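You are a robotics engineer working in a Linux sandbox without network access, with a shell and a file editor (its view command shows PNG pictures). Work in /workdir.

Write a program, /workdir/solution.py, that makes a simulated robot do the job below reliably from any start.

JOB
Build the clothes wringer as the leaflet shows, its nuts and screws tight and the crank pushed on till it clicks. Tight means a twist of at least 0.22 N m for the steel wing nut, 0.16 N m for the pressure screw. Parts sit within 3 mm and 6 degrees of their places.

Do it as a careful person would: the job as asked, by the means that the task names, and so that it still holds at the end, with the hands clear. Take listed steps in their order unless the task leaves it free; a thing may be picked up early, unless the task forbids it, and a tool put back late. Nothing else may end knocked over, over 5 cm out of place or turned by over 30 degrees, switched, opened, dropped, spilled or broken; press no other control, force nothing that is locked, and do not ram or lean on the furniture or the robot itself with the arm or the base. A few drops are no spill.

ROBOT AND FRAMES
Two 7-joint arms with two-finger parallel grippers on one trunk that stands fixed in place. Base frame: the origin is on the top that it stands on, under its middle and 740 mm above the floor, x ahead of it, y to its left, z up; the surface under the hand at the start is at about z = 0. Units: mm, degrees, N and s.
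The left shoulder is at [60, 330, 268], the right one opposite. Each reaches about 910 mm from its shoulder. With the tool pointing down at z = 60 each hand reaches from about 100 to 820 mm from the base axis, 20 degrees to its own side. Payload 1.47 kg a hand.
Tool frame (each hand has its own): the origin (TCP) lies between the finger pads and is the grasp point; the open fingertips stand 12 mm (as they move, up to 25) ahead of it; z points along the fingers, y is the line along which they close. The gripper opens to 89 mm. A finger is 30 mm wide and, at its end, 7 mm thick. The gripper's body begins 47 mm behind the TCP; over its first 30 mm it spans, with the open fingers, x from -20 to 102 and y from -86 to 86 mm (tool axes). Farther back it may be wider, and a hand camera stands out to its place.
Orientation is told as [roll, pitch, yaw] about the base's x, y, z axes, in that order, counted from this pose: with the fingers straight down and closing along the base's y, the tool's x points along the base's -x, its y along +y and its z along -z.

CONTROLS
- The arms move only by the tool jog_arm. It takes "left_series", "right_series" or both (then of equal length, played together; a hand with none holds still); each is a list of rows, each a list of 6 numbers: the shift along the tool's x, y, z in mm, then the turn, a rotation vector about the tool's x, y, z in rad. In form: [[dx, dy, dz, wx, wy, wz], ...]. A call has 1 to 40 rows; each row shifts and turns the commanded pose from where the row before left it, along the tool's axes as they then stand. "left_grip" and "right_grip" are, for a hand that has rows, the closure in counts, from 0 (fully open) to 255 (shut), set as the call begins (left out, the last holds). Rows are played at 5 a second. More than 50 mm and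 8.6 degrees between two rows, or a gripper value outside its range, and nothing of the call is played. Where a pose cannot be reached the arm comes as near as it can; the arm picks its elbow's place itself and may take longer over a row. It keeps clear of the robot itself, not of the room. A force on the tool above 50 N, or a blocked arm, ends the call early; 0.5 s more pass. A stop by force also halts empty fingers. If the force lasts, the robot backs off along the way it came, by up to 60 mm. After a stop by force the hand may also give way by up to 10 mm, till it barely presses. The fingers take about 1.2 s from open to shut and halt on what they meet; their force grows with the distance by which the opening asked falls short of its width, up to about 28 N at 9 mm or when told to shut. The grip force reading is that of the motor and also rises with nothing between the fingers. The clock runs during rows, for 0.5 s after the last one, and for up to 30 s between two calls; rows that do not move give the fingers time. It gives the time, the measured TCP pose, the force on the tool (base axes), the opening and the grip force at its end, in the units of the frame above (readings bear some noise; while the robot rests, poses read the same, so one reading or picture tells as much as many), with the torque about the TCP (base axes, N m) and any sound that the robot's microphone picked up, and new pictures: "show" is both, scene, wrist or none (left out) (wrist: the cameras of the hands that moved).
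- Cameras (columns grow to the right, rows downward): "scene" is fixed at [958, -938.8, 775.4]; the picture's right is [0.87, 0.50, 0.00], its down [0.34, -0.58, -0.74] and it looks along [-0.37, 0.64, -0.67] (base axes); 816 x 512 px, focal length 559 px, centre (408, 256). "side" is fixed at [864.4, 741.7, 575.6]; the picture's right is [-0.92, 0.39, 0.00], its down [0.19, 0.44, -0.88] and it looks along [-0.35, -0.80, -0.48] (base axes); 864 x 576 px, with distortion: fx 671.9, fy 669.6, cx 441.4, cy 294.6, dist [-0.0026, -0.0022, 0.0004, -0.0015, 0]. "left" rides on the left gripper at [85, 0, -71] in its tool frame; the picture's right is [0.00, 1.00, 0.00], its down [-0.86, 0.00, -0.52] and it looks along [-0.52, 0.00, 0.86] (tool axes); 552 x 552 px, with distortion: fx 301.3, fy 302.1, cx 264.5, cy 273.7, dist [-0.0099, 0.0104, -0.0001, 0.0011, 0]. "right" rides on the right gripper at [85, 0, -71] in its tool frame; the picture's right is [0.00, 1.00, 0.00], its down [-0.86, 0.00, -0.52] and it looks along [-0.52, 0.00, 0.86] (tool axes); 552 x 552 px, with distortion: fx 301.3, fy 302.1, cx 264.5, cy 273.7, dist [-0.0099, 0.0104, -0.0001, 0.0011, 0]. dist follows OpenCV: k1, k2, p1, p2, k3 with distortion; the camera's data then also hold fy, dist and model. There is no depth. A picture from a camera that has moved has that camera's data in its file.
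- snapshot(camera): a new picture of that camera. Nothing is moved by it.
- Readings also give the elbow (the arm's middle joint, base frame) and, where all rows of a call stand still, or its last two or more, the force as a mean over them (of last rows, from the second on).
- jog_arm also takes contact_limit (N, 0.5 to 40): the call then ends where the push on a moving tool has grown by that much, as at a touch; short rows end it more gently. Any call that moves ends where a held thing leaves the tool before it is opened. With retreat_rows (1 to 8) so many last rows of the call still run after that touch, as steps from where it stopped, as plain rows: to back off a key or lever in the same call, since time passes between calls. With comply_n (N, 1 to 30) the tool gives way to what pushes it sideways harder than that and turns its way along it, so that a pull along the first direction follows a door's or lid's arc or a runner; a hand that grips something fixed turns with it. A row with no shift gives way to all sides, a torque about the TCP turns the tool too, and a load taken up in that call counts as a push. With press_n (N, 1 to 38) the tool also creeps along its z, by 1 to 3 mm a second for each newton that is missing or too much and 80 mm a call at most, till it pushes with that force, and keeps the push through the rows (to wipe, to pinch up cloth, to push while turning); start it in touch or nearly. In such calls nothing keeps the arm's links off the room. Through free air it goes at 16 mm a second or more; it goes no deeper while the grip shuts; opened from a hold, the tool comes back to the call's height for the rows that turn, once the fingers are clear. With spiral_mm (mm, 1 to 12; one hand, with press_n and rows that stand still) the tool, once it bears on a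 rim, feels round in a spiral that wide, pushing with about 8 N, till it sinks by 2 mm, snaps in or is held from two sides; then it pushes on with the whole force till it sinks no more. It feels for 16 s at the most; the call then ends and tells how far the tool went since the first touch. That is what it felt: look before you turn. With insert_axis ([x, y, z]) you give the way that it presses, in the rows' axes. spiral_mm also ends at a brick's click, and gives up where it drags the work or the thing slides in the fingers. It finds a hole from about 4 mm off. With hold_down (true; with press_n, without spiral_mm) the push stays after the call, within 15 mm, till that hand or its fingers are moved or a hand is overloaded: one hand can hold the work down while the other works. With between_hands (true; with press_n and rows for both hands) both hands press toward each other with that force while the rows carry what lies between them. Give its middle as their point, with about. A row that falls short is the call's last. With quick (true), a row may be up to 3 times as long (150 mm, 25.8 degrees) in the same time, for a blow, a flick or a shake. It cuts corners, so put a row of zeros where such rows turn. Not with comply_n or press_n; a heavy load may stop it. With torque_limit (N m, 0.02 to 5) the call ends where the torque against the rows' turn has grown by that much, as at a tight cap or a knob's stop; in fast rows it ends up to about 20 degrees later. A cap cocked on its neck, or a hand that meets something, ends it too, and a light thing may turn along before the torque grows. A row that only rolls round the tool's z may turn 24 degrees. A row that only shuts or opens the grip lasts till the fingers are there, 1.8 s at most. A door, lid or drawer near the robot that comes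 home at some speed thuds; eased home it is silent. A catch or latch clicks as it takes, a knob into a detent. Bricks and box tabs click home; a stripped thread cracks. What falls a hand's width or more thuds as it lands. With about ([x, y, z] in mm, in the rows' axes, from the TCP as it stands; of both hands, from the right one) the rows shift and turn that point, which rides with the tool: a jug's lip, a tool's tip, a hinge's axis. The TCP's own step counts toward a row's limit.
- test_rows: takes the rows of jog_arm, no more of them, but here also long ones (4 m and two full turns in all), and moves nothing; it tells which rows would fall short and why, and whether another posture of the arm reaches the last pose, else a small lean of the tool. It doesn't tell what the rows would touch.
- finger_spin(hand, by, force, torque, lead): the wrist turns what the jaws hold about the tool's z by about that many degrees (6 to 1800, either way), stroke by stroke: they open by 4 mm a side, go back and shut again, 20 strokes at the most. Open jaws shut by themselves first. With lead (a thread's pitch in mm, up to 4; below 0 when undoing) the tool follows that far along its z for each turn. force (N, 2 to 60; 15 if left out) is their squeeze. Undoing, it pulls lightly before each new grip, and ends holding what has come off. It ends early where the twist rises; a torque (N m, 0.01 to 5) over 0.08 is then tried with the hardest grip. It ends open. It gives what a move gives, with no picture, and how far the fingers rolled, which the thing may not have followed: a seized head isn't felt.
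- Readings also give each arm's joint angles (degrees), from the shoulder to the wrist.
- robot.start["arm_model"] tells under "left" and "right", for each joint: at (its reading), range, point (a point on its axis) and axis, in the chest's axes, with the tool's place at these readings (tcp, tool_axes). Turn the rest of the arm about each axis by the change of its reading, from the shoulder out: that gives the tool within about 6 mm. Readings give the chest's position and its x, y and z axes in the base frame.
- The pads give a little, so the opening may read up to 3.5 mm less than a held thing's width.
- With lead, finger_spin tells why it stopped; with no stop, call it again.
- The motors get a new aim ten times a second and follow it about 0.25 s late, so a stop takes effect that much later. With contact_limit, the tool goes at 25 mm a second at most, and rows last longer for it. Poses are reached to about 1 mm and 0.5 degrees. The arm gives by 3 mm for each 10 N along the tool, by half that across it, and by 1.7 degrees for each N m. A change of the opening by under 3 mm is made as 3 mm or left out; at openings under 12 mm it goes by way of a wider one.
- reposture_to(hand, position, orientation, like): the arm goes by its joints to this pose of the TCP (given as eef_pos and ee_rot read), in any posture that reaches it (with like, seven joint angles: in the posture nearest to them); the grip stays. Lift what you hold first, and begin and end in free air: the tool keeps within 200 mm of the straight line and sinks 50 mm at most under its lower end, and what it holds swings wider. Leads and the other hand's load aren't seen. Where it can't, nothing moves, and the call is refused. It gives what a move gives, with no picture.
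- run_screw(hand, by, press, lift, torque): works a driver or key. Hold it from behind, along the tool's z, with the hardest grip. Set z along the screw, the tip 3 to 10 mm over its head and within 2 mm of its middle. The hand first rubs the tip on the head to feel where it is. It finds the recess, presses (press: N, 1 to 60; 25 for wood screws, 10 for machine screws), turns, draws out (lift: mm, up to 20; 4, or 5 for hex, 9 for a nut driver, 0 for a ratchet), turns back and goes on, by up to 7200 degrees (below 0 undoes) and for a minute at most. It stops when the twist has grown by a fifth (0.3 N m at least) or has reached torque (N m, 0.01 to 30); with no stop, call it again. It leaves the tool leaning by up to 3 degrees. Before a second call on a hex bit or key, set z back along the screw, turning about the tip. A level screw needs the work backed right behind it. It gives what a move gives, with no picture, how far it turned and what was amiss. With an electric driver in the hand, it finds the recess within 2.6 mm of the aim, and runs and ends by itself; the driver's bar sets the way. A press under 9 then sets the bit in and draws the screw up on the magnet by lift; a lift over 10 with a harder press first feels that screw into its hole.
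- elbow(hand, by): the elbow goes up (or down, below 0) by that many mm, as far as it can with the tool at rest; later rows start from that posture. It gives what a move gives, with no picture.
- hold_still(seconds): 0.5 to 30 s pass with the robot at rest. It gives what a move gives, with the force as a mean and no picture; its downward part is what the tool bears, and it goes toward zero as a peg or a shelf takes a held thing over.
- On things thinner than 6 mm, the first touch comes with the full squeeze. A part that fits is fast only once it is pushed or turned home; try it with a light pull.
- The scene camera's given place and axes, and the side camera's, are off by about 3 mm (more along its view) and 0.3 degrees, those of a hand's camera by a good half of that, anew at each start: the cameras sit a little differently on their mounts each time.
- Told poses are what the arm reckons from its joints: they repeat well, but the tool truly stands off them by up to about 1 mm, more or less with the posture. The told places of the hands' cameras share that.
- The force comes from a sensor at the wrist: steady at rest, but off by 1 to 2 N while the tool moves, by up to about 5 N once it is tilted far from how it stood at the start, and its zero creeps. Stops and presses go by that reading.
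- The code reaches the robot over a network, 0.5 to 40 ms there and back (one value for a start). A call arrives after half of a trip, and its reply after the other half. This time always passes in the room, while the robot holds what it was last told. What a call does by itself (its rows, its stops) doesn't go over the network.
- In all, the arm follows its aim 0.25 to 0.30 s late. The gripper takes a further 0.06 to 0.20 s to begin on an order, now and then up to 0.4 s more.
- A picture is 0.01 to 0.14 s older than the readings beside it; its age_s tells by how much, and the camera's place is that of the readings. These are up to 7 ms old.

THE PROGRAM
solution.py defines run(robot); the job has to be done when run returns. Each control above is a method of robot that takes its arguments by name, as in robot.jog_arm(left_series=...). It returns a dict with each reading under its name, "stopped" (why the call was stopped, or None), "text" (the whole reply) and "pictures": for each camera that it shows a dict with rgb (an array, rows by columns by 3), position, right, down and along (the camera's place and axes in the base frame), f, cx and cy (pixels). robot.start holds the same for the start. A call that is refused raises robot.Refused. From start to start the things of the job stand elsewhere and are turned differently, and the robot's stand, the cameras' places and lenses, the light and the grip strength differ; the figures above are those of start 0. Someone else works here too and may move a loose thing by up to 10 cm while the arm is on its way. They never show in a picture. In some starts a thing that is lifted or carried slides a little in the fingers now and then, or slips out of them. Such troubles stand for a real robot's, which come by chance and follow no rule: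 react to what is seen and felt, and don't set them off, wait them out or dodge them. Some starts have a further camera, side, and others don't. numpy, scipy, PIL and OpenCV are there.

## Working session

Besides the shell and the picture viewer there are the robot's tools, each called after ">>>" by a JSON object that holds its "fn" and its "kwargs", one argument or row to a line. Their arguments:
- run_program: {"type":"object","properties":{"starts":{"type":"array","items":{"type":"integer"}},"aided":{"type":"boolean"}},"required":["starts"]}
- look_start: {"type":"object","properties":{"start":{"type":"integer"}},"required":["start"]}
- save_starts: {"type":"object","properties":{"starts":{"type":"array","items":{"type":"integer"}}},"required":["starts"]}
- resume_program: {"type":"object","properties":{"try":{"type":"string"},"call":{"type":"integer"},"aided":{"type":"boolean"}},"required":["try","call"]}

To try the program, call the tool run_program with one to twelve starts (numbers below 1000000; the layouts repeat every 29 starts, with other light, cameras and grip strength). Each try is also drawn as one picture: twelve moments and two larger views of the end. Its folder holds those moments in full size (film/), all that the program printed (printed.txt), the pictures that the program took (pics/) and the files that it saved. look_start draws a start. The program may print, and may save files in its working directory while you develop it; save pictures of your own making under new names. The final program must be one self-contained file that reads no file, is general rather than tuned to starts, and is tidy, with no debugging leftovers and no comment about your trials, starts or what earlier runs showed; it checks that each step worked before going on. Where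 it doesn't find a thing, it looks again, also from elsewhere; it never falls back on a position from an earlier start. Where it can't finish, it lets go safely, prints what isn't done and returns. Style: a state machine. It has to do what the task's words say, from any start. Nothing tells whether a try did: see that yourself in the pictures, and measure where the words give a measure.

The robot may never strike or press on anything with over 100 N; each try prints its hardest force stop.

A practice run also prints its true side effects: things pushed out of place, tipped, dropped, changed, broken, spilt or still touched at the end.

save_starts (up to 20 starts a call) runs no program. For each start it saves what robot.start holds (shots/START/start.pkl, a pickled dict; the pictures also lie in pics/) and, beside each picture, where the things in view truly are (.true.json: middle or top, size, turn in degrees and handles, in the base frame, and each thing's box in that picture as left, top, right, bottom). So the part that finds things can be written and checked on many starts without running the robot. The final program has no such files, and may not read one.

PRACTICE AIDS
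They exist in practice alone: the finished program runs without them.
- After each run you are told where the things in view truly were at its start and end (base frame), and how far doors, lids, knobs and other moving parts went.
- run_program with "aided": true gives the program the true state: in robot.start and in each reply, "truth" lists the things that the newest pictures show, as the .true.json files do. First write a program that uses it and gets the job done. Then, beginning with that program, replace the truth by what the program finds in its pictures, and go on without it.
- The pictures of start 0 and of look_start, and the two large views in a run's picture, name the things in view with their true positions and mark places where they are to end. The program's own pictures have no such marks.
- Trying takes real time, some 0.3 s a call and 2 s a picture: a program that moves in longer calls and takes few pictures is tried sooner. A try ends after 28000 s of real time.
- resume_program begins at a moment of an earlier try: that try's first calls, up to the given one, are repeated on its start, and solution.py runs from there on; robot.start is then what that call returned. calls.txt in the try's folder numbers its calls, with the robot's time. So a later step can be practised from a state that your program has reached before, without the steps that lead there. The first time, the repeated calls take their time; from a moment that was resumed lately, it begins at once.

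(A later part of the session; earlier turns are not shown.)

```bash
cd /workdir/dev; cat p60_plan.py
```

```text
# ---------------------------------------------------------------- how parts are taken and where they go

@dataclass
class Grip:
    """The tool's pose in a part's axes, the part's width there, and how reluctantly the grip is chosen."""
    pose: np.ndarray
    width: float
    cost: float


def grips(closing, width, places, pitches=(0,), rolls=(0,)):
    """Grips closing along the part's x or y, for each (offset, fingertip height, cost), pitch and roll."""
    aside, found = np.cross(Z, closing), []
    for (offset, height, cost), pitch, roll, sign in itertools.product(places, pitches, rolls, SIDES):
        for side, way in itertools.product(SIDES if offset else (1,), SIDES if pitch else (1,)):
            fingers = rot(closing, way * pitch) @ -Z
            axes = np.array([np.cross(sign * closing, fingers), sign * closing, fingers]).T
            tip = aside * side * offset + Z * (height + 15.5 * np.sin(np.radians(pitch)))
            tool = pose(rotation=rot(aside, roll)) @ pose(tip - fingers * fingertip(width), axes)
            hidden = offset and inverse(tool)[0, 3] < 0
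            found.append(Grip(tool, width, cost + pitch / 12 + 0.6 * hidden))
    return found


def crank_grips():
    """The crank is held by its arm, aslant, so that it can be turned from lying to hanging.

    Held from straight above, it can only be laid elsewhere.
    """
    aslant = [((0, along, 0), grip) for along, pitch in ((32, 30), (34, 38), (36, 45), (38, 52))
              for grip in grips(X, 10, [(0, -7, along / 30 - pitch / 12)], (pitch,)) if grip.pose[1, 2] > 0]
    straight = [((0, 40, 0), grip) for grip in grips(X, 10, [(0, -6, 2)], rolls=(9, -9))]
    straight += [((36, 70.3, 0), grip) for grip in grips(Y, 22, [(0, -6, 3)])]
    return [Grip(pose(middle) @ grip.pose, grip.width, grip.cost) for middle, grip in aslant + straight]


@dataclass
class Kind:
    """A sort of thing: how many there are, how it lies and looks, and how it can be held."""
    count: int
    rests: tuple
    period: float
    usual: float
    doubt: np.ndarray
    grips: list

    @property
    def lyings(self):
        return [pose((0, 0, rest)) for rest in self.rests]


ROLLER_GRIPS = grips(Y, 40, [(22, -9, 0), (30, -9, 0.5), (0, -9, 0)], (0, 14))
KINDS = {
    'frame': Kind(1, (0,), 180, 0.46, spread(12, 5, 0.7, 0.2, 0.2, 1.5), []),
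    'beam': Kind(1, (22, 10), 180, 1.0, spread(5, 3, 2, 2, 0.7, 1), grips(Y, 54, [(20, -5, 0), (0, -5, 0.3)], (0, 10))),
    'board': Kind(2, (20, 8), 180, 0.88, spread(6, 4, 3, 7, 2, 1.5),
                  grips(Y, 45.6, [(20, -7.5, 0), (0, -7.5, 0.3), (40, -7.5, 1)], rolls=(13.5, -13.5))
                  + grips(Y, 44, [(0, -4.5, 1), (25, -4.5, 1.5), (0, -2.5, 2), (50, -3.5, 2.5), (80, -3.5, 4)])),
    'bar': Kind(1, (20, 8), 180, 0.77, spread(5, 3, 2, 2, 0.7, 1), grips(Y, 32, [(20, -6, 0), (0, -6, 0.3), (0, -3, 1.5)], (0, 10))),
    'crank roller': Kind(1, (24,), 360, 0.63, spread(6, 3, 1.5, 0.01, 0.7, 1), ROLLER_GRIPS),
    'plain roller': Kind(1, (24,), 180, 0.78, spread(6, 3, 1.5, 0.01, 0.7, 1), ROLLER_GRIPS),
    'pan': Kind(1, (14,), 180, 0.55, spread(6, 3, 1.5, 1, 0.7, 1), grips(Y, 50, [(22, -1, 0), (22, 3, 1)], (0, 10))),
    'crank': Kind(1, (14.7,), 360, 0.6, spread(3, 3, 1, 1, 1, 2), crank_grips()),
    'saddle': Kind(2, (18,), 180, 0.41, spread(2.5, 2.5, 1, 1.5, 1.5, 5),
                   grips(X, 33, [(15, -8, 0), (0, -8, 0.5)], (0, 12)) + grips(X, 8, [(0, 3, 2)]) + grips(Y, 8, [(0, 3, 2)])),
    'bearing': Kind(2, (14,), 180, 0.42, spread(2.5, 2.5, 1, 1.5, 1.5, 5), grips(X, 33, [(15, 1, 0), (0, 1, 1)], (0, 12))),
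    'screw': Kind(2, (4,), 180, 0.42, spread(3, 3, 1, 1, 1, 6), grips(Y, 7.4, [(0, 36, 0)])),
    'nut': Kind(2, (4,), 180, 0.43, spread(2, 2, 1, 1, 1, 7), grips(Y, 3.5, [(0, 11, 0)])),
    'spring': Kind(2, (4,), 1, 0.63, spread(2, 2, 1, 1, 1, 0.01),
                   grips(X, 17.5, [(0, 17.5, 0)]) + grips(Y, 17.5, [(0, 17.5, 0)])),
}


@dataclass
class Step:
    """A leaflet step for one part or, if it is not lasting, a step that only lays the part down.

    goals: the poses, in the frame's axes, at which the hand may leave the part.
    rims: how far out from there, along the way in, the part passes edges on which it can catch.
    play: by how much it may be off along x and y and still pass them.
    lands: how near to its goal it has to come before it bears on something.
    fall: from how high it may be let slide home where the hand can't follow it.
    twist, pitch: the torque that makes it tight, and how far it sinks with a turn.
    """
    name: str
    kind: str
    goals: list
    rims: tuple
    play: tuple
    lands: float = 2.5
    fall: float = 0.0
    twist: float = 0.0
    pitch: float = 0.0
    lasting: bool = True

    @property
    def long(self):
        return bool(np.ptp(SHAPES[self.kind].corners) > 150)

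    @property
    def aslant(self):
        return self.lasting and self.kind in ('board', 'crank')

    def axes(self, goal):
        """Turns the part's axes so that z points back along the way in; a tipped board comes in half as slanted."""
        if self.aslant and self.kind == 'crank':
            return pose(rotation=rot(Y, 90))
        return pose(rotation=rot(unit(np.cross(Z, goal[2, :3])), tilt_of(goal) / (2 if self.aslant else 1)))

    def before(self, goal, height):
        """A goal drawn back along the way in."""
        return goal @ pose(self.axes(goal)[:3, 2] * height)

    def standoff(self, tool):
        """From where the hand comes to a pose at the frame, and to where it leaves."""
        return tool @ pose((0, 0, -55)) if self.aslant else shifted(tool, Z * 25)


def turned(x, y, z, by):
    return [flat(x, y, z, yaw) for yaw in range(0, 360, by)]


def tipped_board(side):
    """A board goes onto its pins tipped outward over the brackets' ends, to make room for the hand."""
    return [pose((0, side * 52.2, 72 + 15.8 * np.tan(np.radians(tip))), rot(X, -side * tip)) @ goal
            for tip in (20, 21, 22) for goal in turned(0, 0, 6, 180)]


def crank_at(x, swing=0):
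    return pose((x, 0, 110), rot(X, swing - 90))


def laying_down(step, place):
    return Step(step.name, step.kind, [place], (22,), (2, 2), lands=6, lasting=False)


ENDS = (('right', -1), ('left', 1))
BEAM_SEAT = pose((0, 0, 192))
CRANK_ON, CRANK_HOME = 167.0, 162.0
STEPS = [
    Step('drip pan', 'pan', turned(0, 0, 22, 180), (172, 4), (2, 2)),
    *[Step(f'{name} bearing', 'bearing', turned(end * POST, 0, 66, 180), (128, 124.5), (0.8, 0.8), fall=80)
      for name, end in ENDS],
    Step('plain roller', 'plain roller', turned(0, 0, 70, 180), (134, 26, 11), (1.5, 1.2)),
    Step('crank roller', 'crank roller', turned(0, 0, 110, 360), (94, 88, 80, 74), (1.5, 0.8)),
    *[Step(f'{name} saddle', 'saddle', turned(end * POST, 0, 136.3, 180), (61.7, 57.7), (0.8, 0.6), fall=52)
      for name, end in ENDS],
    *[Step(f'{name} spring', 'spring', turned(end * POST, 0, 138, 30), (46,), (3, 3), fall=35)
      for name, end in ENDS],
    Step('pressure bar', 'bar', turned(0, 0, 168.5, 180), (21.5,), (1, 0.6), lands=4),
    Step('top beam', 'beam', turned(0, 0, 192, 180), (24,), (0.7, 0.7), lands=3),
    *[Step(f'{name} wing nut', 'nut', turned(end * POST, -end * 20, 200, 30), (8,), (1, 1),
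           lands=15, twist=0.22, pitch=1.0) for name, end in ENDS],
    *[Step(f'{name} pressure screw', 'screw', turned(end * 58, 0, 175, 30), (25, 8), (1, 1),
           lands=17, twist=0.16, pitch=1.25) for name, end in ENDS],
    *[Step(f'{name} feed board', 'board', tipped_board(side), (8,), (1, 1)) for name, side in (('near', 1), ('far', -1))],
    Step('crank', 'crank', [crank_at(CRANK_ON, swing) for swing in range(0, 33, 8)], (14.6, 11), (0.9, 0.9), lands=4),
]


@dataclass(eq=False)
class Thing:
    """Something that has been seen, in these views. Once it is built in, `seat` is its pose in the frame's axes."""
    kind: str
    pose: np.ndarray
    seat: np.ndarray = None
    views: tuple = ()

    @property
    def shape(self):
        return SHAPES[self.kind]


@dataclass
class Plan:
    """Which arm takes a part by which grip, opened how wide, to which goal, and how far above it lets go."""
    arm: object
    grip: Grip
    opening: float
    goal: np.ndarray
    release: float


def clearance(shape, where, others):
    """The least gap between a shape and the others, negative where they overlap; at most 8 mm."""
    least = 8.0
    for other, there in others:
        for a, b, into in ((shape, other, inverse(there) @ where), (other, shape, inverse(where) @ there)):
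            points = apply(into, a.skin)
            points = points[np.all((points > b.low - least) & (points < b.high + least), 1)]
            if len(points):
                least = min(least, float(b.depth(points).min()))
    return least


class Bench:
    """What is known of the table: the frame, the parts and the room around them.

    doubted: sightings that came to nothing.
    failed: poses of the tool at which a grip did not work out.
    """

    def __init__(self):
        self.frame, self.things, self.trays, self.doubted, self.failed = np.eye(4), [], {}, [], []

    def set_frame(self, frame):
        self.frame = frame
        for thing in self.things:
            if thing.seat is not None:
                thing.pose = frame @ thing.seat

    def loose(self, kind=None):
        return [thing for thing in self.things if thing.seat is None and kind in (None, thing.kind)]

    def missing(self):
        kinds = [thing.kind for thing in self.things] + ['frame']
        return [kind for kind, sort in KINDS.items() if kinds.count(kind) < sort.count]

    def built(self, but=None):
        return [(thing.shape, thing.pose) for thing in self.things if thing.seat is not None and thing is not but]

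    def wringer(self, but=None):
        return [(FRAME, self.frame)] + self.built(but)

    def solids(self, but=None):
        return [(FRAME, self.frame)] + [(thing.shape, thing.pose) for thing in self.things if thing is not but]

    def tray_solids(self):
        return [(LARGE_TRAY if side else SMALL_TRAY, where) for side, where in self.trays.items()]

    def ill_luck(self, tool):
        """A cost for gripping where, and as, it has failed before."""
        return sum(1 + (angle < 20) for distance, angle in (gap(tool, other) for other in self.failed) if distance < 15)

    def hidden(self, thing, eye):
        """The share of a thing's edges that the wringer hides from an eye."""
        points = apply(thing.pose, thing.shape.seen(apply(inverse(thing.pose), eye))[0])
        return float(np.mean(np.any([shape.blocks(apply(inverse(where), eye), apply(inverse(where), points), 0.3)
                                     for shape, where in self.wringer(thing)], 0)))

    def add_tray(self, view, side, centre):
        """Fits a tray to the blue in a picture: a large one on either side, the small one ahead."""
        axis, shape = np.arange(-230.0, 231), LARGE_TRAY if side else SMALL_TRAY
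        ground = np.dstack([*np.meshgrid(centre[0] + axis, centre[1] + axis), np.full((461, 461), 14.0)])
        blue, brush = (sample(view.paint('blue'), view.project(ground)) > 0.5).astype(np.uint8), np.ones((3, 3))
        blue = cv2.morphologyEx(cv2.morphologyEx(blue, cv2.MORPH_CLOSE, brush), cv2.MORPH_OPEN, brush)
        for outline in cv2.findContours(blue, cv2.RETR_EXTERNAL, cv2.CHAIN_APPROX_SIMPLE)[0]:
            middle, size, yaw = cv2.minAreaRect(outline)
            if np.allclose(sorted(size), sorted(2 * shape.high[:2]), atol=20):
                self.trays[side] = flat(*(np.add(centre, middle) - 230), 0, wrap(yaw, 90) + 180 * (side < 0))

    def leaflet(self, points):
        """The height of the room that is left to the leaflet on its stand, beside and behind the frame."""
        foot = min(self.frame[0, 3] - 110, 340)
        beside = (points[:, 1] > self.frame[1, 3] - 30) & (points[:, 0] > 90)
        return np.where(beside, np.clip((foot - points[:, 0]) * 1.8, 0, 275), 0)

    def ceiling(self, points):
        """The height above which points can be moved about freely."""
        x, y, _ = np.abs(apply(inverse(self.frame), points)).T
        peak = max(where[2, 3] + shape.high[2] + (45 if shape is SHAPES['beam'] else 20)
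                   for shape, where in self.wringer())
        top = np.where((x < 160) & (y < 55), peak, np.where((x < 250) & (y < 100), 135, 75))
        return np.maximum(top, self.leaflet(points + (-20, 20, 0)) + 15)

    def room_for(self, tool, opening, but, margin):
        """Whether the hand at this pose keeps clear of the table, the room and all parts but one."""
        hand = hand_shape(int(round(opening)))
        skin = apply(tool, hand.skin)
        if np.any(skin[:, 2] < self.leaflet(skin) + 1.5) or skin[:, 1].max() > self.frame[1, 3] + 620:
            return False
        return clearance(hand, tool, self.solids(but) + self.tray_solids()) > margin

    def sightings(self, view, kinds, centre, half_span):
        """The likeliest poses of some kinds of thing in a picture, each with its likeness as a share of the usual."""
        found, others = [], self.wringer()
        for kind in kinds:
            sort, shape = KINDS[kind], SHAPES[kind]
            for lying in sort.lyings:
                for score, guess in sweep(view, shape, lying, centre, half_span, sort.period, 6):
                    if score > 0.1 and not self.leaflet(guess[None, :3, 3]) > 25:
                        where, likely = track(view, shape, guess, sort.doubt, others)
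                        shown = np.mean(view.shows(apply(where, shape.skin), others))
                        doubts = sum(other.kind == kind and gap(other.pose, where)[0] < 12 for other in self.doubted)
                        likely *= min(1.0, 0.3 + shown) * 0.65 ** doubts / sort.usual
                        found.append((likely, Thing(kind, where, views=(view,))))
        return found

    def measure(self, thing, view):
        """Fits a loose part to a new picture and, unless it has moved, to the earlier ones; gives its likeness."""
        sort, others = KINDS[thing.kind], self.solids(thing)
        alone, jointly = (track(view, thing.shape, thing.pose, sort.doubt, others, earlier)
                          for earlier in ((), thing.views))
        moved = alone[1] > jointly[1] + 0.2 * sort.usual
        where, likely = alone if moved else jointly
        if likely > 0.5 * sort.usual:
            thing.pose, thing.views = where, (view,) if moved else (*thing.views[-2:], view)
            self.settle(thing)
        return likely / sort.usual

    def settle(self, thing):
        """A part that is seen about level with the table, or a tray's floor, ribs or rim, is taken to lie on it."""
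        shape, doubt = thing.shape, np.minimum(KINDS[thing.kind].doubt, spread(9, 9, 0.1, 0.1, 0.1, 9))

        def miss(level):
            return np.abs(apply(level, shape.corners) - apply(thing.pose, shape.corners))[:, 2].max()

        *levels, on_rim = (flat(*thing.pose[:2, 3], floor - shape.low[2], yaw_of(thing.pose))
                           for floor in (0, TRAY_FLOOR, TRAY_RIBS, TRAY_RIM))
        levels = [level for level in levels if clearance(shape, shifted(level, Z), self.tray_solids()) > -0.5]
        level = min(levels or [on_rim], key=miss)
        if miss(level) < 3 + np.ptp(shape.corners) / 100 / len(thing.views) ** 2:
            thing.pose = refine(thing.views, shape, level, level, doubt, self.solids(thing), (4, 3, 2.5, 2))

    def review(self, view):
        """Forgets the loose parts that a picture no longer shows where they were."""
        for thing in self.loose():
            shown = np.mean(view.shows(apply(thing.pose, thing.shape.corners), self.wringer()))
            if shown > 0.9 and self.measure(thing, view) < 0.5:
                self.things.remove(thing)

    def take_in(self, sightings):
        """Adds the sightings that are still missing and overlap nothing known: clear ones and plain kinds first."""
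        def rank(sighting):
            return sighting[0] < 0.75, list(KINDS).index(sighting[1].kind), -sighting[0]

        for likely, thing in sorted(sightings, key=rank):
            if thing.kind in self.missing() and likely > 0.6 and not self.occupied(thing):
                self.things.append(thing)
                self.settle(thing)

    def occupied(self, thing):
        def within(a, here, b, there):
            points = apply(inverse(there) @ here, a.skin)
            inside = np.all((points[:, :2] > b.low[:2]) & (points[:, :2] < b.high[:2]), 1)
            return np.mean(inside & (b.depth(points) < 5))
        return any(max(within(thing.shape, thing.pose, *other), within(*other, thing.shape, thing.pose)) > 0.15
                   for other in self.solids(thing))


def strain(arm, tool):
    """How awkward a pose is: far out, across the table, leaning back toward the wall, or near the wrist's stop."""
    wound = arm.chain.winding(tool)
    across = max(0.0, -np.sign(arm.chain.shoulder[1]) * tool[1, 3])
    cramped = max(0.0, 460 - np.hypot(*(apply(tool, (0, 0, -247)) - arm.chain.shoulder)[:2])) * (arm.side == 'left')
    far = max(0.0, arm.chain.stretch(tool) - 0.8)
    return (far * 12) ** 2 + across / 200 + cramped / 60 + (abs(wound - 180) / 160) ** 4


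def parting_opening(grip):
    return max(grip.width + 6, 13.0)


def hover(arm, tool):
    """Where the hand waits over a grip: drawn in toward the shoulder if the arm is nearly stretched."""
    above = shifted(tool @ pose((0, 0, -30)), Z * 70)
    inward = unit((arm.chain.shoulder - above[:3, 3]) * (1, 1, 0))
    return shifted(above, inward * 650 * max(0.0, arm.chain.stretch(above) - 0.95))


def pick_opening(bench, arm, thing, grip):
    """The widest useful opening with which the hand gets at a part by this grip, or None."""
    tool = thing.pose @ grip.pose
    way = [tool, tool @ pose((0, 0, -30)), shifted(tool @ pose((0, 0, -30)), Z * 35), hover(arm, tool)]
    if tool[2, 2] > -0.55 or any(arm.chain.solve(at) is None for at in (way[0], way[-1])):
        return None
    for spare in (14, 10, 6) if bench.room_for(tool, grip.width, thing, 1.2) else ():
        opening = float(np.clip(grip.width + spare, 13, 88))
        if all(bench.room_for(at, opening, thing, 1.2) for at in way):
            return opening
    return None


def release_height(bench, arm, thing, grip, goal, step):
    """The least height above a goal at which the hand can let go of the part, or None."""
    def tool(height):
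        return bench.frame @ step.before(goal, height) @ grip.pose

    def free(at, opening=parting_opening(grip)):
        return bench.room_for(at, opening, thing, 1.2)

    outside = step.standoff(tool(step.rims[0] + 4))
    if outside[2, 2] > -0.55 or any(arm.chain.solve(at) is None for at in (outside, tool(0))):
        return None
    if step.twist and not 290 < arm.chain.winding(outside) < 335:
        return None
    for lift in np.arange(0, step.fall + 1, 1.0 if step.fall < 40 else 3.0):
        if free(tool(lift)):
            opening = grip.width if step.aslant else parting_opening(grip)
            clear = all(free(tool(height), opening) for height in np.arange(step.rims[0] + 6, lift, -15))
            return float(lift) if clear and free(outside) and free(shifted(outside, Z * 40)) else None
    return None


def make_plan(bench, arms, things, step):
    """The easiest way to take one of the parts straight to its place: the part and the plan, or None."""
    options = []
    for thing, arm, grip in itertools.product(things, arms, KINDS[step.kind].grips):
        taking = grip.cost + strain(arm, thing.pose @ grip.pose) + bench.ill_luck(thing.pose @ grip.pose)
        options += [(taking + strain(arm, bench.frame @ goal @ grip.pose) + tilt_of(inverse(step.goals[0]) @ goal) / 6,
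                     thing, arm, grip, goal) for goal in step.goals]
    best, lowest, openings = None, np.inf, {}
    for cost, thing, arm, grip, goal in sorted(options, key=lambda option: option[0]):
        if cost >= lowest:
            break
        key = thing, arm, id(grip)
        if key not in openings:
            openings[key] = pick_opening(bench, arm, thing, grip)
        release = openings[key] and release_height(bench, arm, thing, grip, goal, step)
        if release is not None:
            cost += release / 25 + (grip.width + 14 - openings[key]) / 6
            if cost < lowest:
                best, lowest = (thing, Plan(arm, grip, openings[key], goal, release)), cost
    return best


def resting_places(bench, kind):
    """Where a part can be laid down to be taken anew: on a tray's ribs, between them, or on the table."""
    shape, trays = SHAPES[kind], [(side, tray) for side, tray in sorted(bench.trays.items()) if side]
    foot, size = pose(-np.r_[(shape.low + shape.high)[:2] / 2, shape.low[2]]), np.ptp(shape.corners)
    if kind == 'board':
        return [tray @ flat(0, y, TRAY_RIBS, yaw) @ foot for side, tray in trays
                for y in ((37, -32) if side > 0 else (100,)) for yaw in (0, 180)]
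    if size > 150:
        return [flat(*(bench.frame[:2, 3] - (150, 200)), 0, yaw) @ foot for yaw in (90, 270)]
    return [tray @ flat(x, y, TRAY_FLOOR, yaw) @ foot for _, tray in trays for y in (38, -40)
            for x in ((0, 45, -45) if size < 60 else (0,)) for yaw in range(0, max(KINDS[kind].period, 90), 90)]


def make_detour(bench, arms, things, step):
    """A step that lays one of the parts down where it can be taken to its place, with the part and the plan."""
    for thing in things:
        for place in resting_places(bench, thing.kind):
            if clearance(thing.shape, place, bench.solids(thing)) > 5:
                detour = laying_down(step, inverse(bench.frame) @ place)
                found, now, thing.pose = make_plan(bench, arms, [thing], detour), thing.pose, place
                helps = found and make_plan(bench, arms, [thing], step)
                thing.pose = now
                if helps:
                    return detour, *found
    return None
```

```bash
cd /workdir/dev; cat p65_way.py
```

```text
# ---------------------------------------------------------------- putting a part in by feel

class Hunt:
    """Narrows down where an opening lies from the places at which a part has caught on its rim."""

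    def __init__(self, step):
        self.play, self.ends = np.array(step.play), SIDES if step.long else (0,)
        self.guesses = np.random.default_rng(0).standard_t(4, size=(900, 3)) * (1.2, 1.0, 0.8 * step.long)
        self.weights, self.tries = np.ones(len(self.guesses)), 0

    def passes(self, offsets, end):
        x, y, swing = np.moveaxis(self.guesses[:, None] - offsets, -1, 0)
        return 1 / (1 + ((x / self.play[0]) ** 2 + ((y + end * swing) / self.play[1]) ** 2) ** 3)

    def caught(self, offset, lever, slope):
        """Takes in a touch at this offset, felt `lever` mm along the part; a bevel pushes toward the opening."""
        for end in self.ends:
            passing = self.passes(offset[None], end)[:, 0]
            self.weights *= 0.3 + passing if end * lever < -70 else 1.05 - passing
        x, y, swing = (self.guesses - offset).T
        self.weights *= 1 + 0.7 * np.tanh(2.5 * unit(np.c_[x, y + swing * np.clip(lever / POST, -1, 1)]) @ slope)
        self.tries += 1

    def best(self):
        tries = self.guesses[:300]
        return tries[np.argmax(self.weights @ np.prod([self.passes(tries, end) for end in self.ends], 0))]


class Way:
    """The line along which a held part goes to its goal.

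    An offset from the line is two shifts and a swing, the latter in mm at the posts. The part is to keep
    to the `wanted` offset; as the joints lag a little, another one has to be `asked` for.
    """

    GIVE = np.array([0.25, 0.25, 4.5])
    NOISE = np.array([0.7, 0.7, 0.06])

    def __init__(self, arm, step, frame, goal):
        self.arm, self.step = arm, step
        self.line, self.hold = frame @ goal @ step.axes(goal), arm.load[1] @ step.axes(goal)
        self.wanted, self.asked, self.spin = np.zeros(3), np.zeros(3), 0.0
        self.free, self.hunt, self.lowest = arm.wrench, Hunt(step), np.inf
        self.feel()

    def tool(self, height):
        x, y, swing = self.asked
        return self.line @ flat(x, y, height, np.degrees(swing / POST) - self.spin) @ inverse(self.hold)

    def part(self, tool):
        return inverse(self.line) @ tool @ self.hold

    @property
    def told(self):
        return self.part(self.arm.aim)[2, 3]

    def feel(self):
        """Takes the part's height and offset, and the load on it, from the latest readings."""
        where = self.part(self.arm.pose)
        self.height, self.lowest = where[2, 3], min(self.lowest, where[2, 3])
        self.offset = np.r_[where[:2, 3], np.radians(yaw_of(where)) * POST * self.step.long]
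        self.force, self.torque = (self.arm.wrench - self.free).reshape(2, 3) @ self.line[:3, :3]
        self.aside = np.r_[self.force[:2], self.torque[2] * self.step.long]

    def trim(self):
        """Gives way to guides that push the part aside, and elsewhere makes up for the lag."""
        give = self.GIVE * np.sign(self.aside) * np.maximum(np.abs(self.aside) - self.NOISE, 0)
        self.wanted = np.where(give == 0, self.wanted, (self.wanted + self.offset + give) / 2)
        self.asked = self.asked + np.clip(np.where(give == 0, self.wanted - self.offset, give), -1.5, 1.5)

    def play(self, poses, opening=None, rest=2, **limit):
        """Tells whether the limit was met."""
        stopped = self.arm.play(poses, opening, rest, **limit)
        if stopped and 'asked' not in stopped:
            raise Setback(stopped)
        self.feel()
        return bool(stopped)

    def go(self, *heights, **limit):
        return self.play([self.tool(height) for height in heights], **limit)

    def line_up(self, height):
        for above in (2.4, 1.2, 0):
            self.go(height + above)
            self.trim()

    def near_rim(self, height):
        return any(-3.5 < height - rim < 5 for rim in (*self.step.rims, 0))

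    def stretch(self, floor):
        """The next heights on the way down, close together about a rim, and the force that is to stop them."""
        heights, slow = [self.told], self.near_rim(self.told)
        while heights[-1] > floor and self.near_rim(heights[-1]) == slow:
            heights.append(max(floor, heights[-1] - (1.0 if slow or self.near_rim(heights[-1] - 3.5) else 4.5)))
        return heights[1:], 3 if slow else 6

    def bears(self):
        """Pushes on a little at a time; tells whether the part stays where it is or only rubs in its guides."""
        start = self.lowest
        stops = start < self.step.lands or any(abs(start - rim) < 3.5 for rim in self.step.rims)
        for push in np.arange(1, 5 if stops else 8) * 1.1:
            self.go(min(start - push, self.told))
            if self.height < start - 1:
                return False
            rubbing = 0.8 * np.linalg.norm(self.aside * (1, 1, 1000 / POST))
            if self.force[2] > np.clip(rubbing, 2.5 if stops else 7, 7):
                break
            self.trim()
        return True

    def descend(self, floor):
        """Goes down till the part bears on something or has come to the floor; tells whether it bears."""
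        self.lowest = self.height
        while self.told > floor + 0.1:
            heights, limit = self.stretch(floor)
            touched = self.go(*heights, contact_limit=limit) or self.force[2] > 1.5
            if self.height < floor + 1:
                break
            if touched and self.bears():
                return True
            self.trim()
        return False

    def step_aside(self):
        """Lifts the part off what it has caught on, and chooses the next place to try."""
        lever = inverse(self.hold)[0, 3] - 1000 * self.torque[1] / max(self.force[2], 1)
        self.hunt.caught(self.offset, lever, self.force[:2] / max(self.force[2], 3))
        self.go(self.height + 2, self.height + 4.5)
        best = self.hunt.best()
        self.wanted, self.asked = best, self.asked + best - self.wanted

    def turn(self, by, height, pace, opening=None, **options):
        """Goes to a height and turns the part clockwise about its axis; tells whether a limit was met."""
        poses, count = [self.arm.aim] * (opening is not None) + [self.tool(height)], int(np.ceil(abs(by) / pace))
        for _ in range(count):
            self.spin += by / count
            poses.append(self.tool(height))
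        try:
            return self.play(poses, opening, **options)
        finally:
            self.spin -= wrap(yaw_of(self.part(self.arm.aim)) + self.spin)

    def holds_fast(self):
        """Tries with a light pull whether a thread has taken."""
        height = self.height
        self.go(height + 1.6, height + 3.2)
        fast = self.force[2] < -1.3 or self.height < height + 1
        self.go(height if fast else height + 3.2)
        return fast


class Vice:
    """Both hands, pushing toward each other along the wringer."""

    OUTWARD = np.outer(SIDES, X)
    GIVE = np.array([0.45, 0.2, 0.2])

    def __init__(self, arms, frame):
        self.arms, self.axes, self.clicked = arms, frame[:3, :3], False
        self.free = self.forces = np.zeros((2, 3))
        self.shift(0 * self.OUTWARD)
        self.free = self.forces

    @property
    def push(self):
        return self.forces[0, 0]

    def shift(self, shifts):
        """Shifts both hands at once, in the frame's axes; then feels and listens."""
        rows = {f'{arm.side}_series': [[*(self.axes @ shift @ arm.aim[:3, :3]).tolist(), 0, 0, 0]] + [[0] * 6] * 2
                for arm, shift in zip(self.arms, shifts)}
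        reply = self.arms[0].call('jog_arm', **rows)
        for arm, shift in zip(self.arms, shifts):
            arm.aim = arm.pose if reply['stopped'] else shifted(arm.aim, self.axes @ shift)
        self.forces = np.array([arm.wrench[:3] @ self.axes for arm in self.arms]) - self.free
        self.clicked |= bool(re.search('heard:.*(snap|click)', reply['text']))

    def add(self, force):
        """Changes the push by about so much, and keeps it straight."""
        excess = self.forces - self.OUTWARD * np.clip(self.push + force, 0, 47)
        self.shift(np.clip(excess * self.GIVE, -4, 4))
```

```bash
cd /workdir/dev; cat p70_job.py
```

```text
# ---------------------------------------------------------------- the job

PATIENCE = 11


class Job:
    """The state machine. Each state is a method that returns the next state."""

    def __init__(self, robot):
        self.robot, readings = robot, dict(robot.start)
        self.left, self.right = self.arms = [Arm(robot, side, readings) for side in ('left', 'right')]
        self.bench, self.frame_known, self.todo = None, False, list(STEPS)
        self.step = self.thing = self.plan = self.site = self.way = self.last_seen = None
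        self.ways_out, self.setbacks, self.searches, self.carries = [], 0, 0, 0
        self.placed = self.clicked = self.righted = False

    @property
    def arm(self):
        return self.plan.arm

    def run(self):
        state = self.wake
        while state:
            try:
                state = state()
            except (Setback, self.robot.Refused) as trouble:
                print(f'Setback: {trouble}')
                self.setbacks += 1
                state = self.recover if self.setbacks < PATIENCE + 3 else self.finish if state != self.finish else None
        if self.todo:
            print('Not done:', ', '.join(step.name for step in self.todo))

    # ---- getting about

    def home(self, arm):
        return upright((400, -600, 380), 150) if arm is self.right else upright((600, 330, 380), 180)

    def park(self, arm):
        if gap(arm.pose, self.home(arm))[0] > 20:
            arm.travel(self.home(arm), self.bench.ceiling)

    def go(self, arm, goal, opening=None):
        """Takes a hand to a pose, with the other arm out of its way."""
        self.park(self.right if arm is self.left else self.left)
        arm.travel(goal, self.bench.ceiling, opening)

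    def look_at(self, spot, distance, choice=0, thing=None):
        """A picture of a spot by the handiest arm: from above, or aslant from where most of a built-in thing shows.

        Further choices look from other sides.
        """
        options = []
        for arm, yaw in itertools.product(self.arms, range(0, 360, 45 if thing else 90)):
            tool = upright((0, 0, 0), yaw_of(self.bench.frame) + yaw, -10 if thing else 14)
            tool = shifted(tool, spot - apply(tool @ CAMERA, (0, -0.15 * distance, distance)))
            skin = apply(tool, hand_shape(89).skin)
            tool = shifted(tool, Z * max(0.0, np.max(self.bench.ceiling(skin) - skin[:, 2])))
            if arm.chain.solve(tool) is not None:
                hidden = self.bench.hidden(thing, (tool @ CAMERA)[:3, 3]) if thing else 0
                options.append((strain(arm, tool) + gap(arm.pose, tool)[0] / 600 + 8 * hidden, arm, tool))
        if not options:
            raise Setback('no hand can look there')
        _, arm, tool = sorted(options, key=lambda option: option[0])[choice % len(options)]
        self.go(arm, tool, 89)
        return arm.look()

    # ---- looking round

    def wake(self):
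        for arm in (self.right, self.left):
            arm.move(shifted(arm.aim, Z * (390 - arm.aim[2, 3])), pace=45)
        self.left.unwind(self.home(self.left))
        self.right.unwind(upright((480, -150, 350), 180, 6))
        return self.find_frame

    def find_frame(self):
        sort = KINDS['frame']
        if self.bench:
            self.park(self.left)
        for x, y in ((480, -150), (520, -40), (440, -280)):
            self.right.travel(upright((x, y, 350), 180, 6), lambda points: 280.0, 89)
            view = self.right.look()
            guesses = sweep(view, FRAME, np.eye(4), (470, y), 230, sort.period, 4)
            where, likely = max((track(view, FRAME, guess, sort.doubt) for _, guess in guesses), key=lambda found: found[1])
            if likely > 0.55 * sort.usual:
                self.bench = self.bench or Bench()
                self.bench.set_frame(where if where[1, 0] > 0 else where @ flat(0, 0, 0, 180))
                return self.survey
        raise Setback('the frame is not to be seen')

    def tray_spot(self, side):
        return self.bench.frame[:3, 3] + ((60, side * 330, 0) if side else (165, 0, 0))

    def survey(self):
        """Each hand measures the frame from three sides, which also settles its camera, and looks over its trays."""
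        bench, sightings = self.bench, []
        x, y, _ = bench.frame[:3, 3]
        for arm, side, trays in ((self.left, 1, (1,)), (self.right, -1, (0, -1))):
            views = []
            for yaw in (180 + side * 90, 180, 180 - side * 150):
                self.go(arm, upright((x, y + side * 85, 295), yaw, 10), 89)
                views.append(arm.look())
            arm.mount, frame = calibrate(views, bench.frame, bench.built())
            if arm is self.left:
                bench.set_frame(frame)
            else:
                arm.rebase(flat(*bench.frame[:3, 3], yaw_of(bench.frame)) @ inverse(flat(*frame[:3, 3], yaw_of(frame))))
            for tray in trays if bench.missing() else ():
                spot = self.tray_spot(tray)
                self.go(arm, upright(spot + (-15, 0, 260 if tray else 240), 180, 14))
                view = arm.look()
                bench.add_tray(view, tray, spot[:2])
                sightings += bench.sightings(view, bench.missing(), spot[:2], 220)
        bench.take_in(sightings)
        self.frame_known = True
        return self.choose

    def search(self):
        """Looks for a part where it was seen last, then over the trays and the frame, each time from another side."""
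        spots = [self.tray_spot(side) for side in (0, -1, 1)] + [self.bench.frame[:3, 3] - (110, 0, 0)]
        if self.last_seen is not None:
            spots.insert(0, self.last_seen * (1, 1, 0))
        turn, index = divmod(self.searches, len(spots))
        if turn == 2:
            print(f'No {self.step.kind} is to be found that can be taken.')
            return self.finish
        self.searches += 1
        view = self.look_at(spots[index], 330 if self.step.long else 260, turn)
        self.bench.review(view)
        self.bench.take_in(self.bench.sightings(view, self.bench.missing(), spots[index][:2], 190))
        return self.choose

    # ---- taking a part

    def choose(self):
        self.thing, self.plan, self.way, self.placed = None, None, None, False
        if not self.todo or self.setbacks >= PATIENCE:
            return self.finish
        if not self.frame_known:
            return self.find_frame
        self.step = self.todo[0]
        loose = sorted(self.bench.loose(self.step.kind), key=lambda thing: -thing.pose[1, 3])
        # Mostly only the right arm reaches the far board's place, so the board on the left goes first.
        for things in (loose[:1], loose[1:]) if self.step.kind == 'board' else (loose,):
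            found = make_plan(self.bench, self.arms, things, self.step)
            if found:
                self.thing, self.plan = found
                return self.approach
            found = make_detour(self.bench, self.arms, things, self.step)
            if found:
                self.step, self.thing, self.plan = found
                return self.approach
        for thing in loose:
            self.forget(thing)
        return self.search

    def forget(self, thing):
        """Gives up a part as it was known. If a single picture was all that spoke for it, it is doubted there."""
        self.bench.things.remove(thing)
        if len(thing.views) == 1:
            self.bench.doubted.append(thing)
            self.searches = max(self.searches - 1, 0)
        if len(thing.views) != 1 or self.last_seen is None:
            self.last_seen, self.searches = thing.pose[:3, 3], 0

    def approach(self):
        """Comes down to the part in two stages and measures it at each."""
        arm, thing, plan = self.arm, self.thing, self.plan
        self.go(arm, hover(arm, thing.pose @ plan.grip.pose), plan.opening)
        likely = self.bench.measure(thing, arm.look())
        if likely < 0.55:
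            raise Setback(f'the {thing.kind} is no longer where it was')
        if not self.bench.room_for(thing.pose @ plan.grip.pose, plan.opening, thing, 0.2):
            self.setbacks += 1
            return self.choose
        self.ways_out = [arm.aim]
        arm.move(thing.pose @ plan.grip.pose @ pose((0, 0, -28)), rest=1)
        near, least = arm.look(), max(0.45, (0.67 - 0.05 * self.setbacks) * likely * self.step.long)
        shown = likeness(near, thing.shape, thing.pose, self.bench.solids(thing)) is not None
        if shown and self.bench.measure(thing, near) < least:
            raise Setback(f'the {thing.kind} is no longer where it was')
        return self.take

    def take(self):
        arm, thing, grip = self.arm, self.thing, self.plan.grip
        tool = thing.pose @ grip.pose
        near = tool @ pose((0, 0, -20))
        self.ways_out.append(arm.aim)
        self.bench.failed.append(tool)
        touched = arm.play(arm.way_to(near, 5) + arm.way_to(tool, 3.5, start=near), contact_limit=5)
        miss = (inverse(arm.pose) @ tool)[:3, 3] * (1, 0, 1)
        if touched and np.linalg.norm(miss) > 2.5:
            raise Setback(f'the fingers met something beside the {thing.kind}')
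        arm.grip(grip.width - 11 if grip.width > 24 else 0)
        if not arm.holds(grip.width):
            raise Setback(f'the fingers shut to {arm.opening:.1f} mm on the {thing.kind}')
        self.bench.failed.pop()
        arm.load, thing.views, self.ways_out, self.carries = (thing.shape, pose(miss) @ inverse(grip.pose)), (), [], 0
        arm.move(shifted(arm.aim, Z * 32), pace=8, contact_limit=18)
        return self.carry

    # ---- putting it in

    def over(self, height):
        """The tool's pose that has the held part at a height on its way in."""
        return self.site @ self.step.before(self.plan.goal, height) @ inverse(self.arm.load[1])

    def gauge(self, view):
        """Where a picture shows the held part; a large one may also have swung in the fingers."""
        (shape, held), into = self.arm.load, np.kron(np.eye(2), self.plan.grip.pose[:3, :3] ** 2)

        def fit(doubt):
            return track(view, shape, view.tool @ held, np.sqrt(into @ doubt ** 2), self.bench.wringer())

        where, likely = fit(spread(0.7, 0.4, 1.3, 0.3, 0.6, 0.2))
        if self.step.long or self.step.kind == 'crank':
            swung, swung_likely = fit(spread(2, 0.5, 4, 2, 5, 0.3))
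            if swung_likely > max(likely + 0.1, 0.6 * KINDS[self.step.kind].usual):
                return swung
        return where

    def compare(self):
        """Measures the held part, and what it goes into, in one picture."""
        arm, view = self.arm, self.arm.look()
        held = (self.thing.shape, self.gauge(view))
        arm.load = (held[0], inverse(view.tool) @ held[1])
        if self.step.lasting:
            others = [held] + self.bench.built()
            self.site = refine([view], FRAME, self.site, self.site, spread(1, 1, 0.4, 0.1, 0.1, 0.2), others)
            if (likeness(view, FRAME, self.site, others) or 1) < 0.28 * KINDS['frame'].usual:
                self.frame_known = False
                raise Setback('the frame is no longer where it was')
        if self.step.lasting and self.step.kind == 'screw':
            beam = self.site @ BEAM_SEAT
            beam = refine([view], SHAPES['beam'], beam, beam, spread(1, 1, 0.4, 0.1, 0.1, 0.2), [held], (4, 3, 2, 1.5))
            self.site = beam @ inverse(BEAM_SEAT)

    def carry(self):
        arm, step = self.arm, self.step
        self.site, self.way = self.bench.frame, None
        self.carries += 1
        outside = step.standoff(self.over(step.rims[0] + 4))
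        aside = step.long and step.lasting and not step.aslant
        self.go(arm, shifted(outside, X * 65 + Z * max(0.0, 285 - outside[2, 3])) if aside else outside)
        self.compare()
        if aside:
            self.go(arm, step.standoff(self.over(step.rims[0] + 4)))
        self.ways_out = [arm.aim]
        arm.move(self.over(step.rims[0] + 6), pace=5, rest=3, contact_limit=8)
        self.compare()
        self.way = Way(arm, step, self.site, self.plan.goal)
        self.way.line_up(step.rims[0] + 2)
        return self.insert

    def insert(self):
        step, way, release = self.step, self.way, self.plan.release
        bears = way.descend(release or (0 if step.aslant else -5))
        if bears and way.height > release + step.lands:
            return self.try_beside
        return self.thread if step.twist else self.let_go

    def try_beside(self):
        """The part has caught on something: unless it has slid in the fingers, it is tried a little aside."""
        way = self.way
        height = way.height
        way.step_aside()
        if way.hunt.tries > 9:
            raise Setback(f'the {self.step.name} does not go in')
        if way.hunt.tries % 3 == 2:
            view = self.arm.look()
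            if np.any(np.greater(gap(self.gauge(view), view.tool @ self.arm.load[1]), (2.5, 2.5))):
                raise Setback(f'the {self.step.name} has slid in the fingers')
        way.line_up(height + 2)
        return self.insert

    def thread(self):
        """Gives a nut or screw its first turn under a light push, and tries with a light pull if it has taken."""
        way = self.way
        third = (self.arm.chain.winding(self.arm.aim) - 40) / 3
        for _ in range(3):
            way.turn(third, way.told - self.step.pitch / 3, 8)
            way.trim()
        if way.holds_fast():
            return self.tighten
        way.turn(-3 * third, way.told, 8)
        way.go(way.told - 3.2)
        return self.try_beside

    def tighten(self):
        """Turns the wings half round at a time, and in small steps once they begin to resist."""
        arm, step, way, grip = self.arm, self.step, self.way, self.plan.grip
        height, snug = way.height, False
        arm.load, way.hold = None, inverse(grip.pose)
        for _ in range(70):
            if arm.chain.winding(arm.aim) < 45:
                way.turn(-180, height, 22.5, opening=46, rest=0)
                arm.grip(0)
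                if arm.opening < grip.width / 2:
                    break
                height = max(height - step.pitch / 2, -1)
                way.feel()
                way.trim()
            if snug or way.turn(arm.chain.winding(arm.aim) - 40, height, 15, torque_limit=0.1):
                way.turn(2, height, 2)
            snug = way.torque[2] > 0.1
            if way.torque[2] > 1.5 * step.twist:
                return self.let_go
            way.trim()
        raise Setback(f'the {step.name} does not come tight')

    def grip_anew(self):
        """Feels for the wings of a nut or screw that was lost hold of on its thread."""
        arm, way, grip = self.arm, self.way, self.plan.grip
        self.way, way.hold = None, inverse(grip.pose)
        self.ways_out = [way.tool(45)]
        self.go(arm, way.tool(45), 30)
        arm.move(way.tool(np.clip(way.lowest, 0, 8)), pace=4, contact_limit=5)
        arm.grip(0)
        if not arm.holds(grip.width):
            raise Setback(f'the {self.step.name} is not on its thread')
        arm.load, self.way = (self.thing.shape, way.hold), way
        way.feel()
        if way.holds_fast():
            return self.tighten
        raise Setback(f'the {self.step.name} is loose')

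    def let_go(self):
        arm, thing = self.arm, self.thing
        thing.pose = arm.pose @ self.way.hold @ inverse(self.step.axes(self.plan.goal))
        arm.grip(parting_opening(self.plan.grip))
        arm.load, self.way, self.placed = None, None, self.step.lasting
        away = self.step.standoff(arm.aim)
        arm.move(away if self.step.aslant else shifted(away, Z * 20), pace=10, rest=1)
        self.ways_out = []
        if not self.step.lasting:
            thing.pose = self.site @ self.plan.goal
            return self.choose
        return self.check

    def prop(self, end, x, z, opening):
        """The pose in which the fingertips bear on the frame's end with their corners."""
        lean = rot(Y, end * 30) @ rot(Z, 90 + end * 90) @ DOWN
        return self.site @ pose((x, 0, z) - lean @ (-15.5, 0, fingertip(opening)), lean)

    def press_crank(self):
        """The right hand backs the far post while the left one pushes the crank's hub home."""
        hub = (inverse(self.site) @ self.thing.pose)[0, 3] + 6.3
        self.go(self.right, self.prop(-1, -152, 104, 30), 30)
        self.left.travel(self.prop(1, hub + 12, 110, 0), self.bench.ceiling, 0)
        vice = Vice(self.arms, self.site)
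        self.right.line(self.prop(-1, -126, 104, 30), pace=1.5, contact_limit=3)
        self.left.line(self.prop(1, 165, 110, 0), pace=1.5, contact_limit=3)
        vice.shift(0 * vice.OUTWARD)
        for _ in range(28):
            if not vice.clicked and vice.push < 44:
                vice.add(5)
        for _ in range(10):
            if vice.push > 5:
                vice.add(-9)
        for _ in range(2):
            vice.shift(10 * vice.OUTWARD)
        self.clicked, self.righted = vice.clicked, False
        self.park(self.right)
        return self.check

    def hang_crank(self):
        """Shuts the left hand loosely about the handle, so that the crank comes to hang straight down."""
        tool = self.site @ upright((208, 0, 34 + fingertip(24)), 180)
        self.go(self.left, shifted(tool, Z * 120), 76)
        touched = self.left.line(tool, pace=5, contact_limit=5)
        for opening in () if touched else (23, 45):
            self.left.grip(opening)
        self.left.move(shifted(tool, Z * 120), pace=15)
        self.righted = not touched
        return self.check

    def seat(self):
        """Where the part should now be, in the frame's axes."""
        goal, left = self.plan.goal, inverse(self.site) @ self.thing.pose
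        if self.thing.kind == 'board':
            return flat(0, np.sign(goal[1, 3]) * 53, 78, 0)
        if self.thing.kind == 'crank':
            return crank_at(CRANK_HOME if self.clicked else CRANK_ON)
        return flat(*goal[:3, 3], yaw_of(left)) if self.step.twist else goal

    def inspect(self, seat):
        """Where the part is seen about its seat, and how clearly; if need be, it is looked at from three sides."""
        thing, sort, looks = self.thing, KINDS[self.thing.kind], []
        doubts = [np.where(sort.doubt < 1e-3, sort.doubt, doubt)
                  for doubt in (spread(1, 1, 1.5, 1.5, 1.5, 1), spread(2.5, 2.5, 10, 5, 4, 2))]
        if thing.kind == 'crank':
            doubts = [spread(2, 0.8, 0.8, 8, 2.5, 2.5), spread(4, 1.5, 1.5, 14, 6, 6)]
        thing.pose = seat
        for choice in range(3):
            view = self.look_at(seat[:3, 3], 230, choice, thing)
            seated, astray = (track(view, thing.shape, seat, doubt, self.bench.wringer()) for doubt in doubts)
            if seated[1] > max(0.7 * sort.usual, astray[1] - 0.3 * sort.usual):
                return seated[0], seated[1] / sort.usual
            looks += [(seated[0], seated[1] / sort.usual), (astray[0], astray[1] / sort.usual - 0.3)]
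        return max(looks, key=lambda look: look[1])

    def check(self):
        """Looks whether the part sits in its place. One that is seen beside it is taken, or pressed, again."""
        thing, seat = self.thing, self.seat()
        thing.pose, likely = self.inspect(self.site @ seat)
        if likely < 0.5:
            self.placed = False
            raise Setback(f'the {self.step.name} is not to be seen in its place')
        distance, angle = gap(thing.pose, self.site @ seat)
        if thing.kind == 'crank':
            mend = self.hang_crank if angle > 3 and not self.righted else None if self.clicked else self.press_crank
        else:
            astray = (distance > 5 or angle > 12) and not self.step.twist and self.setbacks < PATIENCE - 3
            mend = self.choose if astray and make_plan(self.bench, self.arms, [thing], self.step) else None
        if mend:
            self.setbacks += 1
            return mend if self.setbacks < PATIENCE else self.finish
        thing.seat = seat
        self.bench.set_frame(self.bench.frame)
        self.todo.pop(0)
        self.setbacks, self.searches, self.last_seen, self.bench.doubted, self.bench.failed = 0, 0, None, [], []
        return self.choose

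    # ---- trouble, and the end

    def recover(self):
        """Backs out; then tries again with the part in hand, lays it back, or looks for it anew."""
        if not self.plan:
            return self.choose
        if self.placed:
            for arm in self.arms:
                arm.line(arm.aim @ pose((0, 0, -25)), pace=5, contact_limit=10)
            return self.check
        arm, step, way = self.arm, self.step, self.way
        arm.play([], rest=3)
        if arm.load and not arm.holds(self.plan.grip.width):
            self.thing.pose, arm.load = arm.pose @ arm.load[1], None
        if not arm.load:
            arm.grip(parting_opening(self.plan.grip) if way else self.plan.opening)
        elif way:
            way.feel()
            if step.twist and way.height < step.lands and way.holds_fast():
                return self.tighten
            arm.line(way.tool(max(way.told, step.rims[0] + 6)), pace=3, contact_limit=10)
        while self.ways_out:
            arm.move(self.ways_out.pop(), pace=10)
        if not arm.load and way and step.twist:
            return self.grip_anew
        if not arm.load and way and step.lasting:
            self.way, self.placed = None, True
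            return self.check
        if not arm.load:
            self.forget(self.thing)
            self.thing = self.plan = self.way = None
            return self.search
        if step.lasting and (not self.frame_known or self.carries >= 3 or self.setbacks >= PATIENCE):
            self.bench.failed.append(self.thing.pose @ self.plan.grip.pose)
            self.plan.goal, self.plan.release = inverse(self.bench.frame) @ self.thing.pose, 0.0
            self.step, self.frame_known = laying_down(step, self.plan.goal), False
        return self.carry

    def finish(self):
        """Sets down what is still held, and takes both hands clear."""
        for arm in self.arms:
            if arm.load:
                arm.line(shifted(arm.aim, -Z * arm.aim[2, 3]), pace=5, contact_limit=4)
                arm.grip(parting_opening(self.plan.grip))
                arm.load = None
                arm.line(shifted(arm.aim, Z * 50), pace=10)
        for arm in self.arms if self.bench else ():
            self.park(arm)
        return None


def run(robot):
    Job(robot).run()
```

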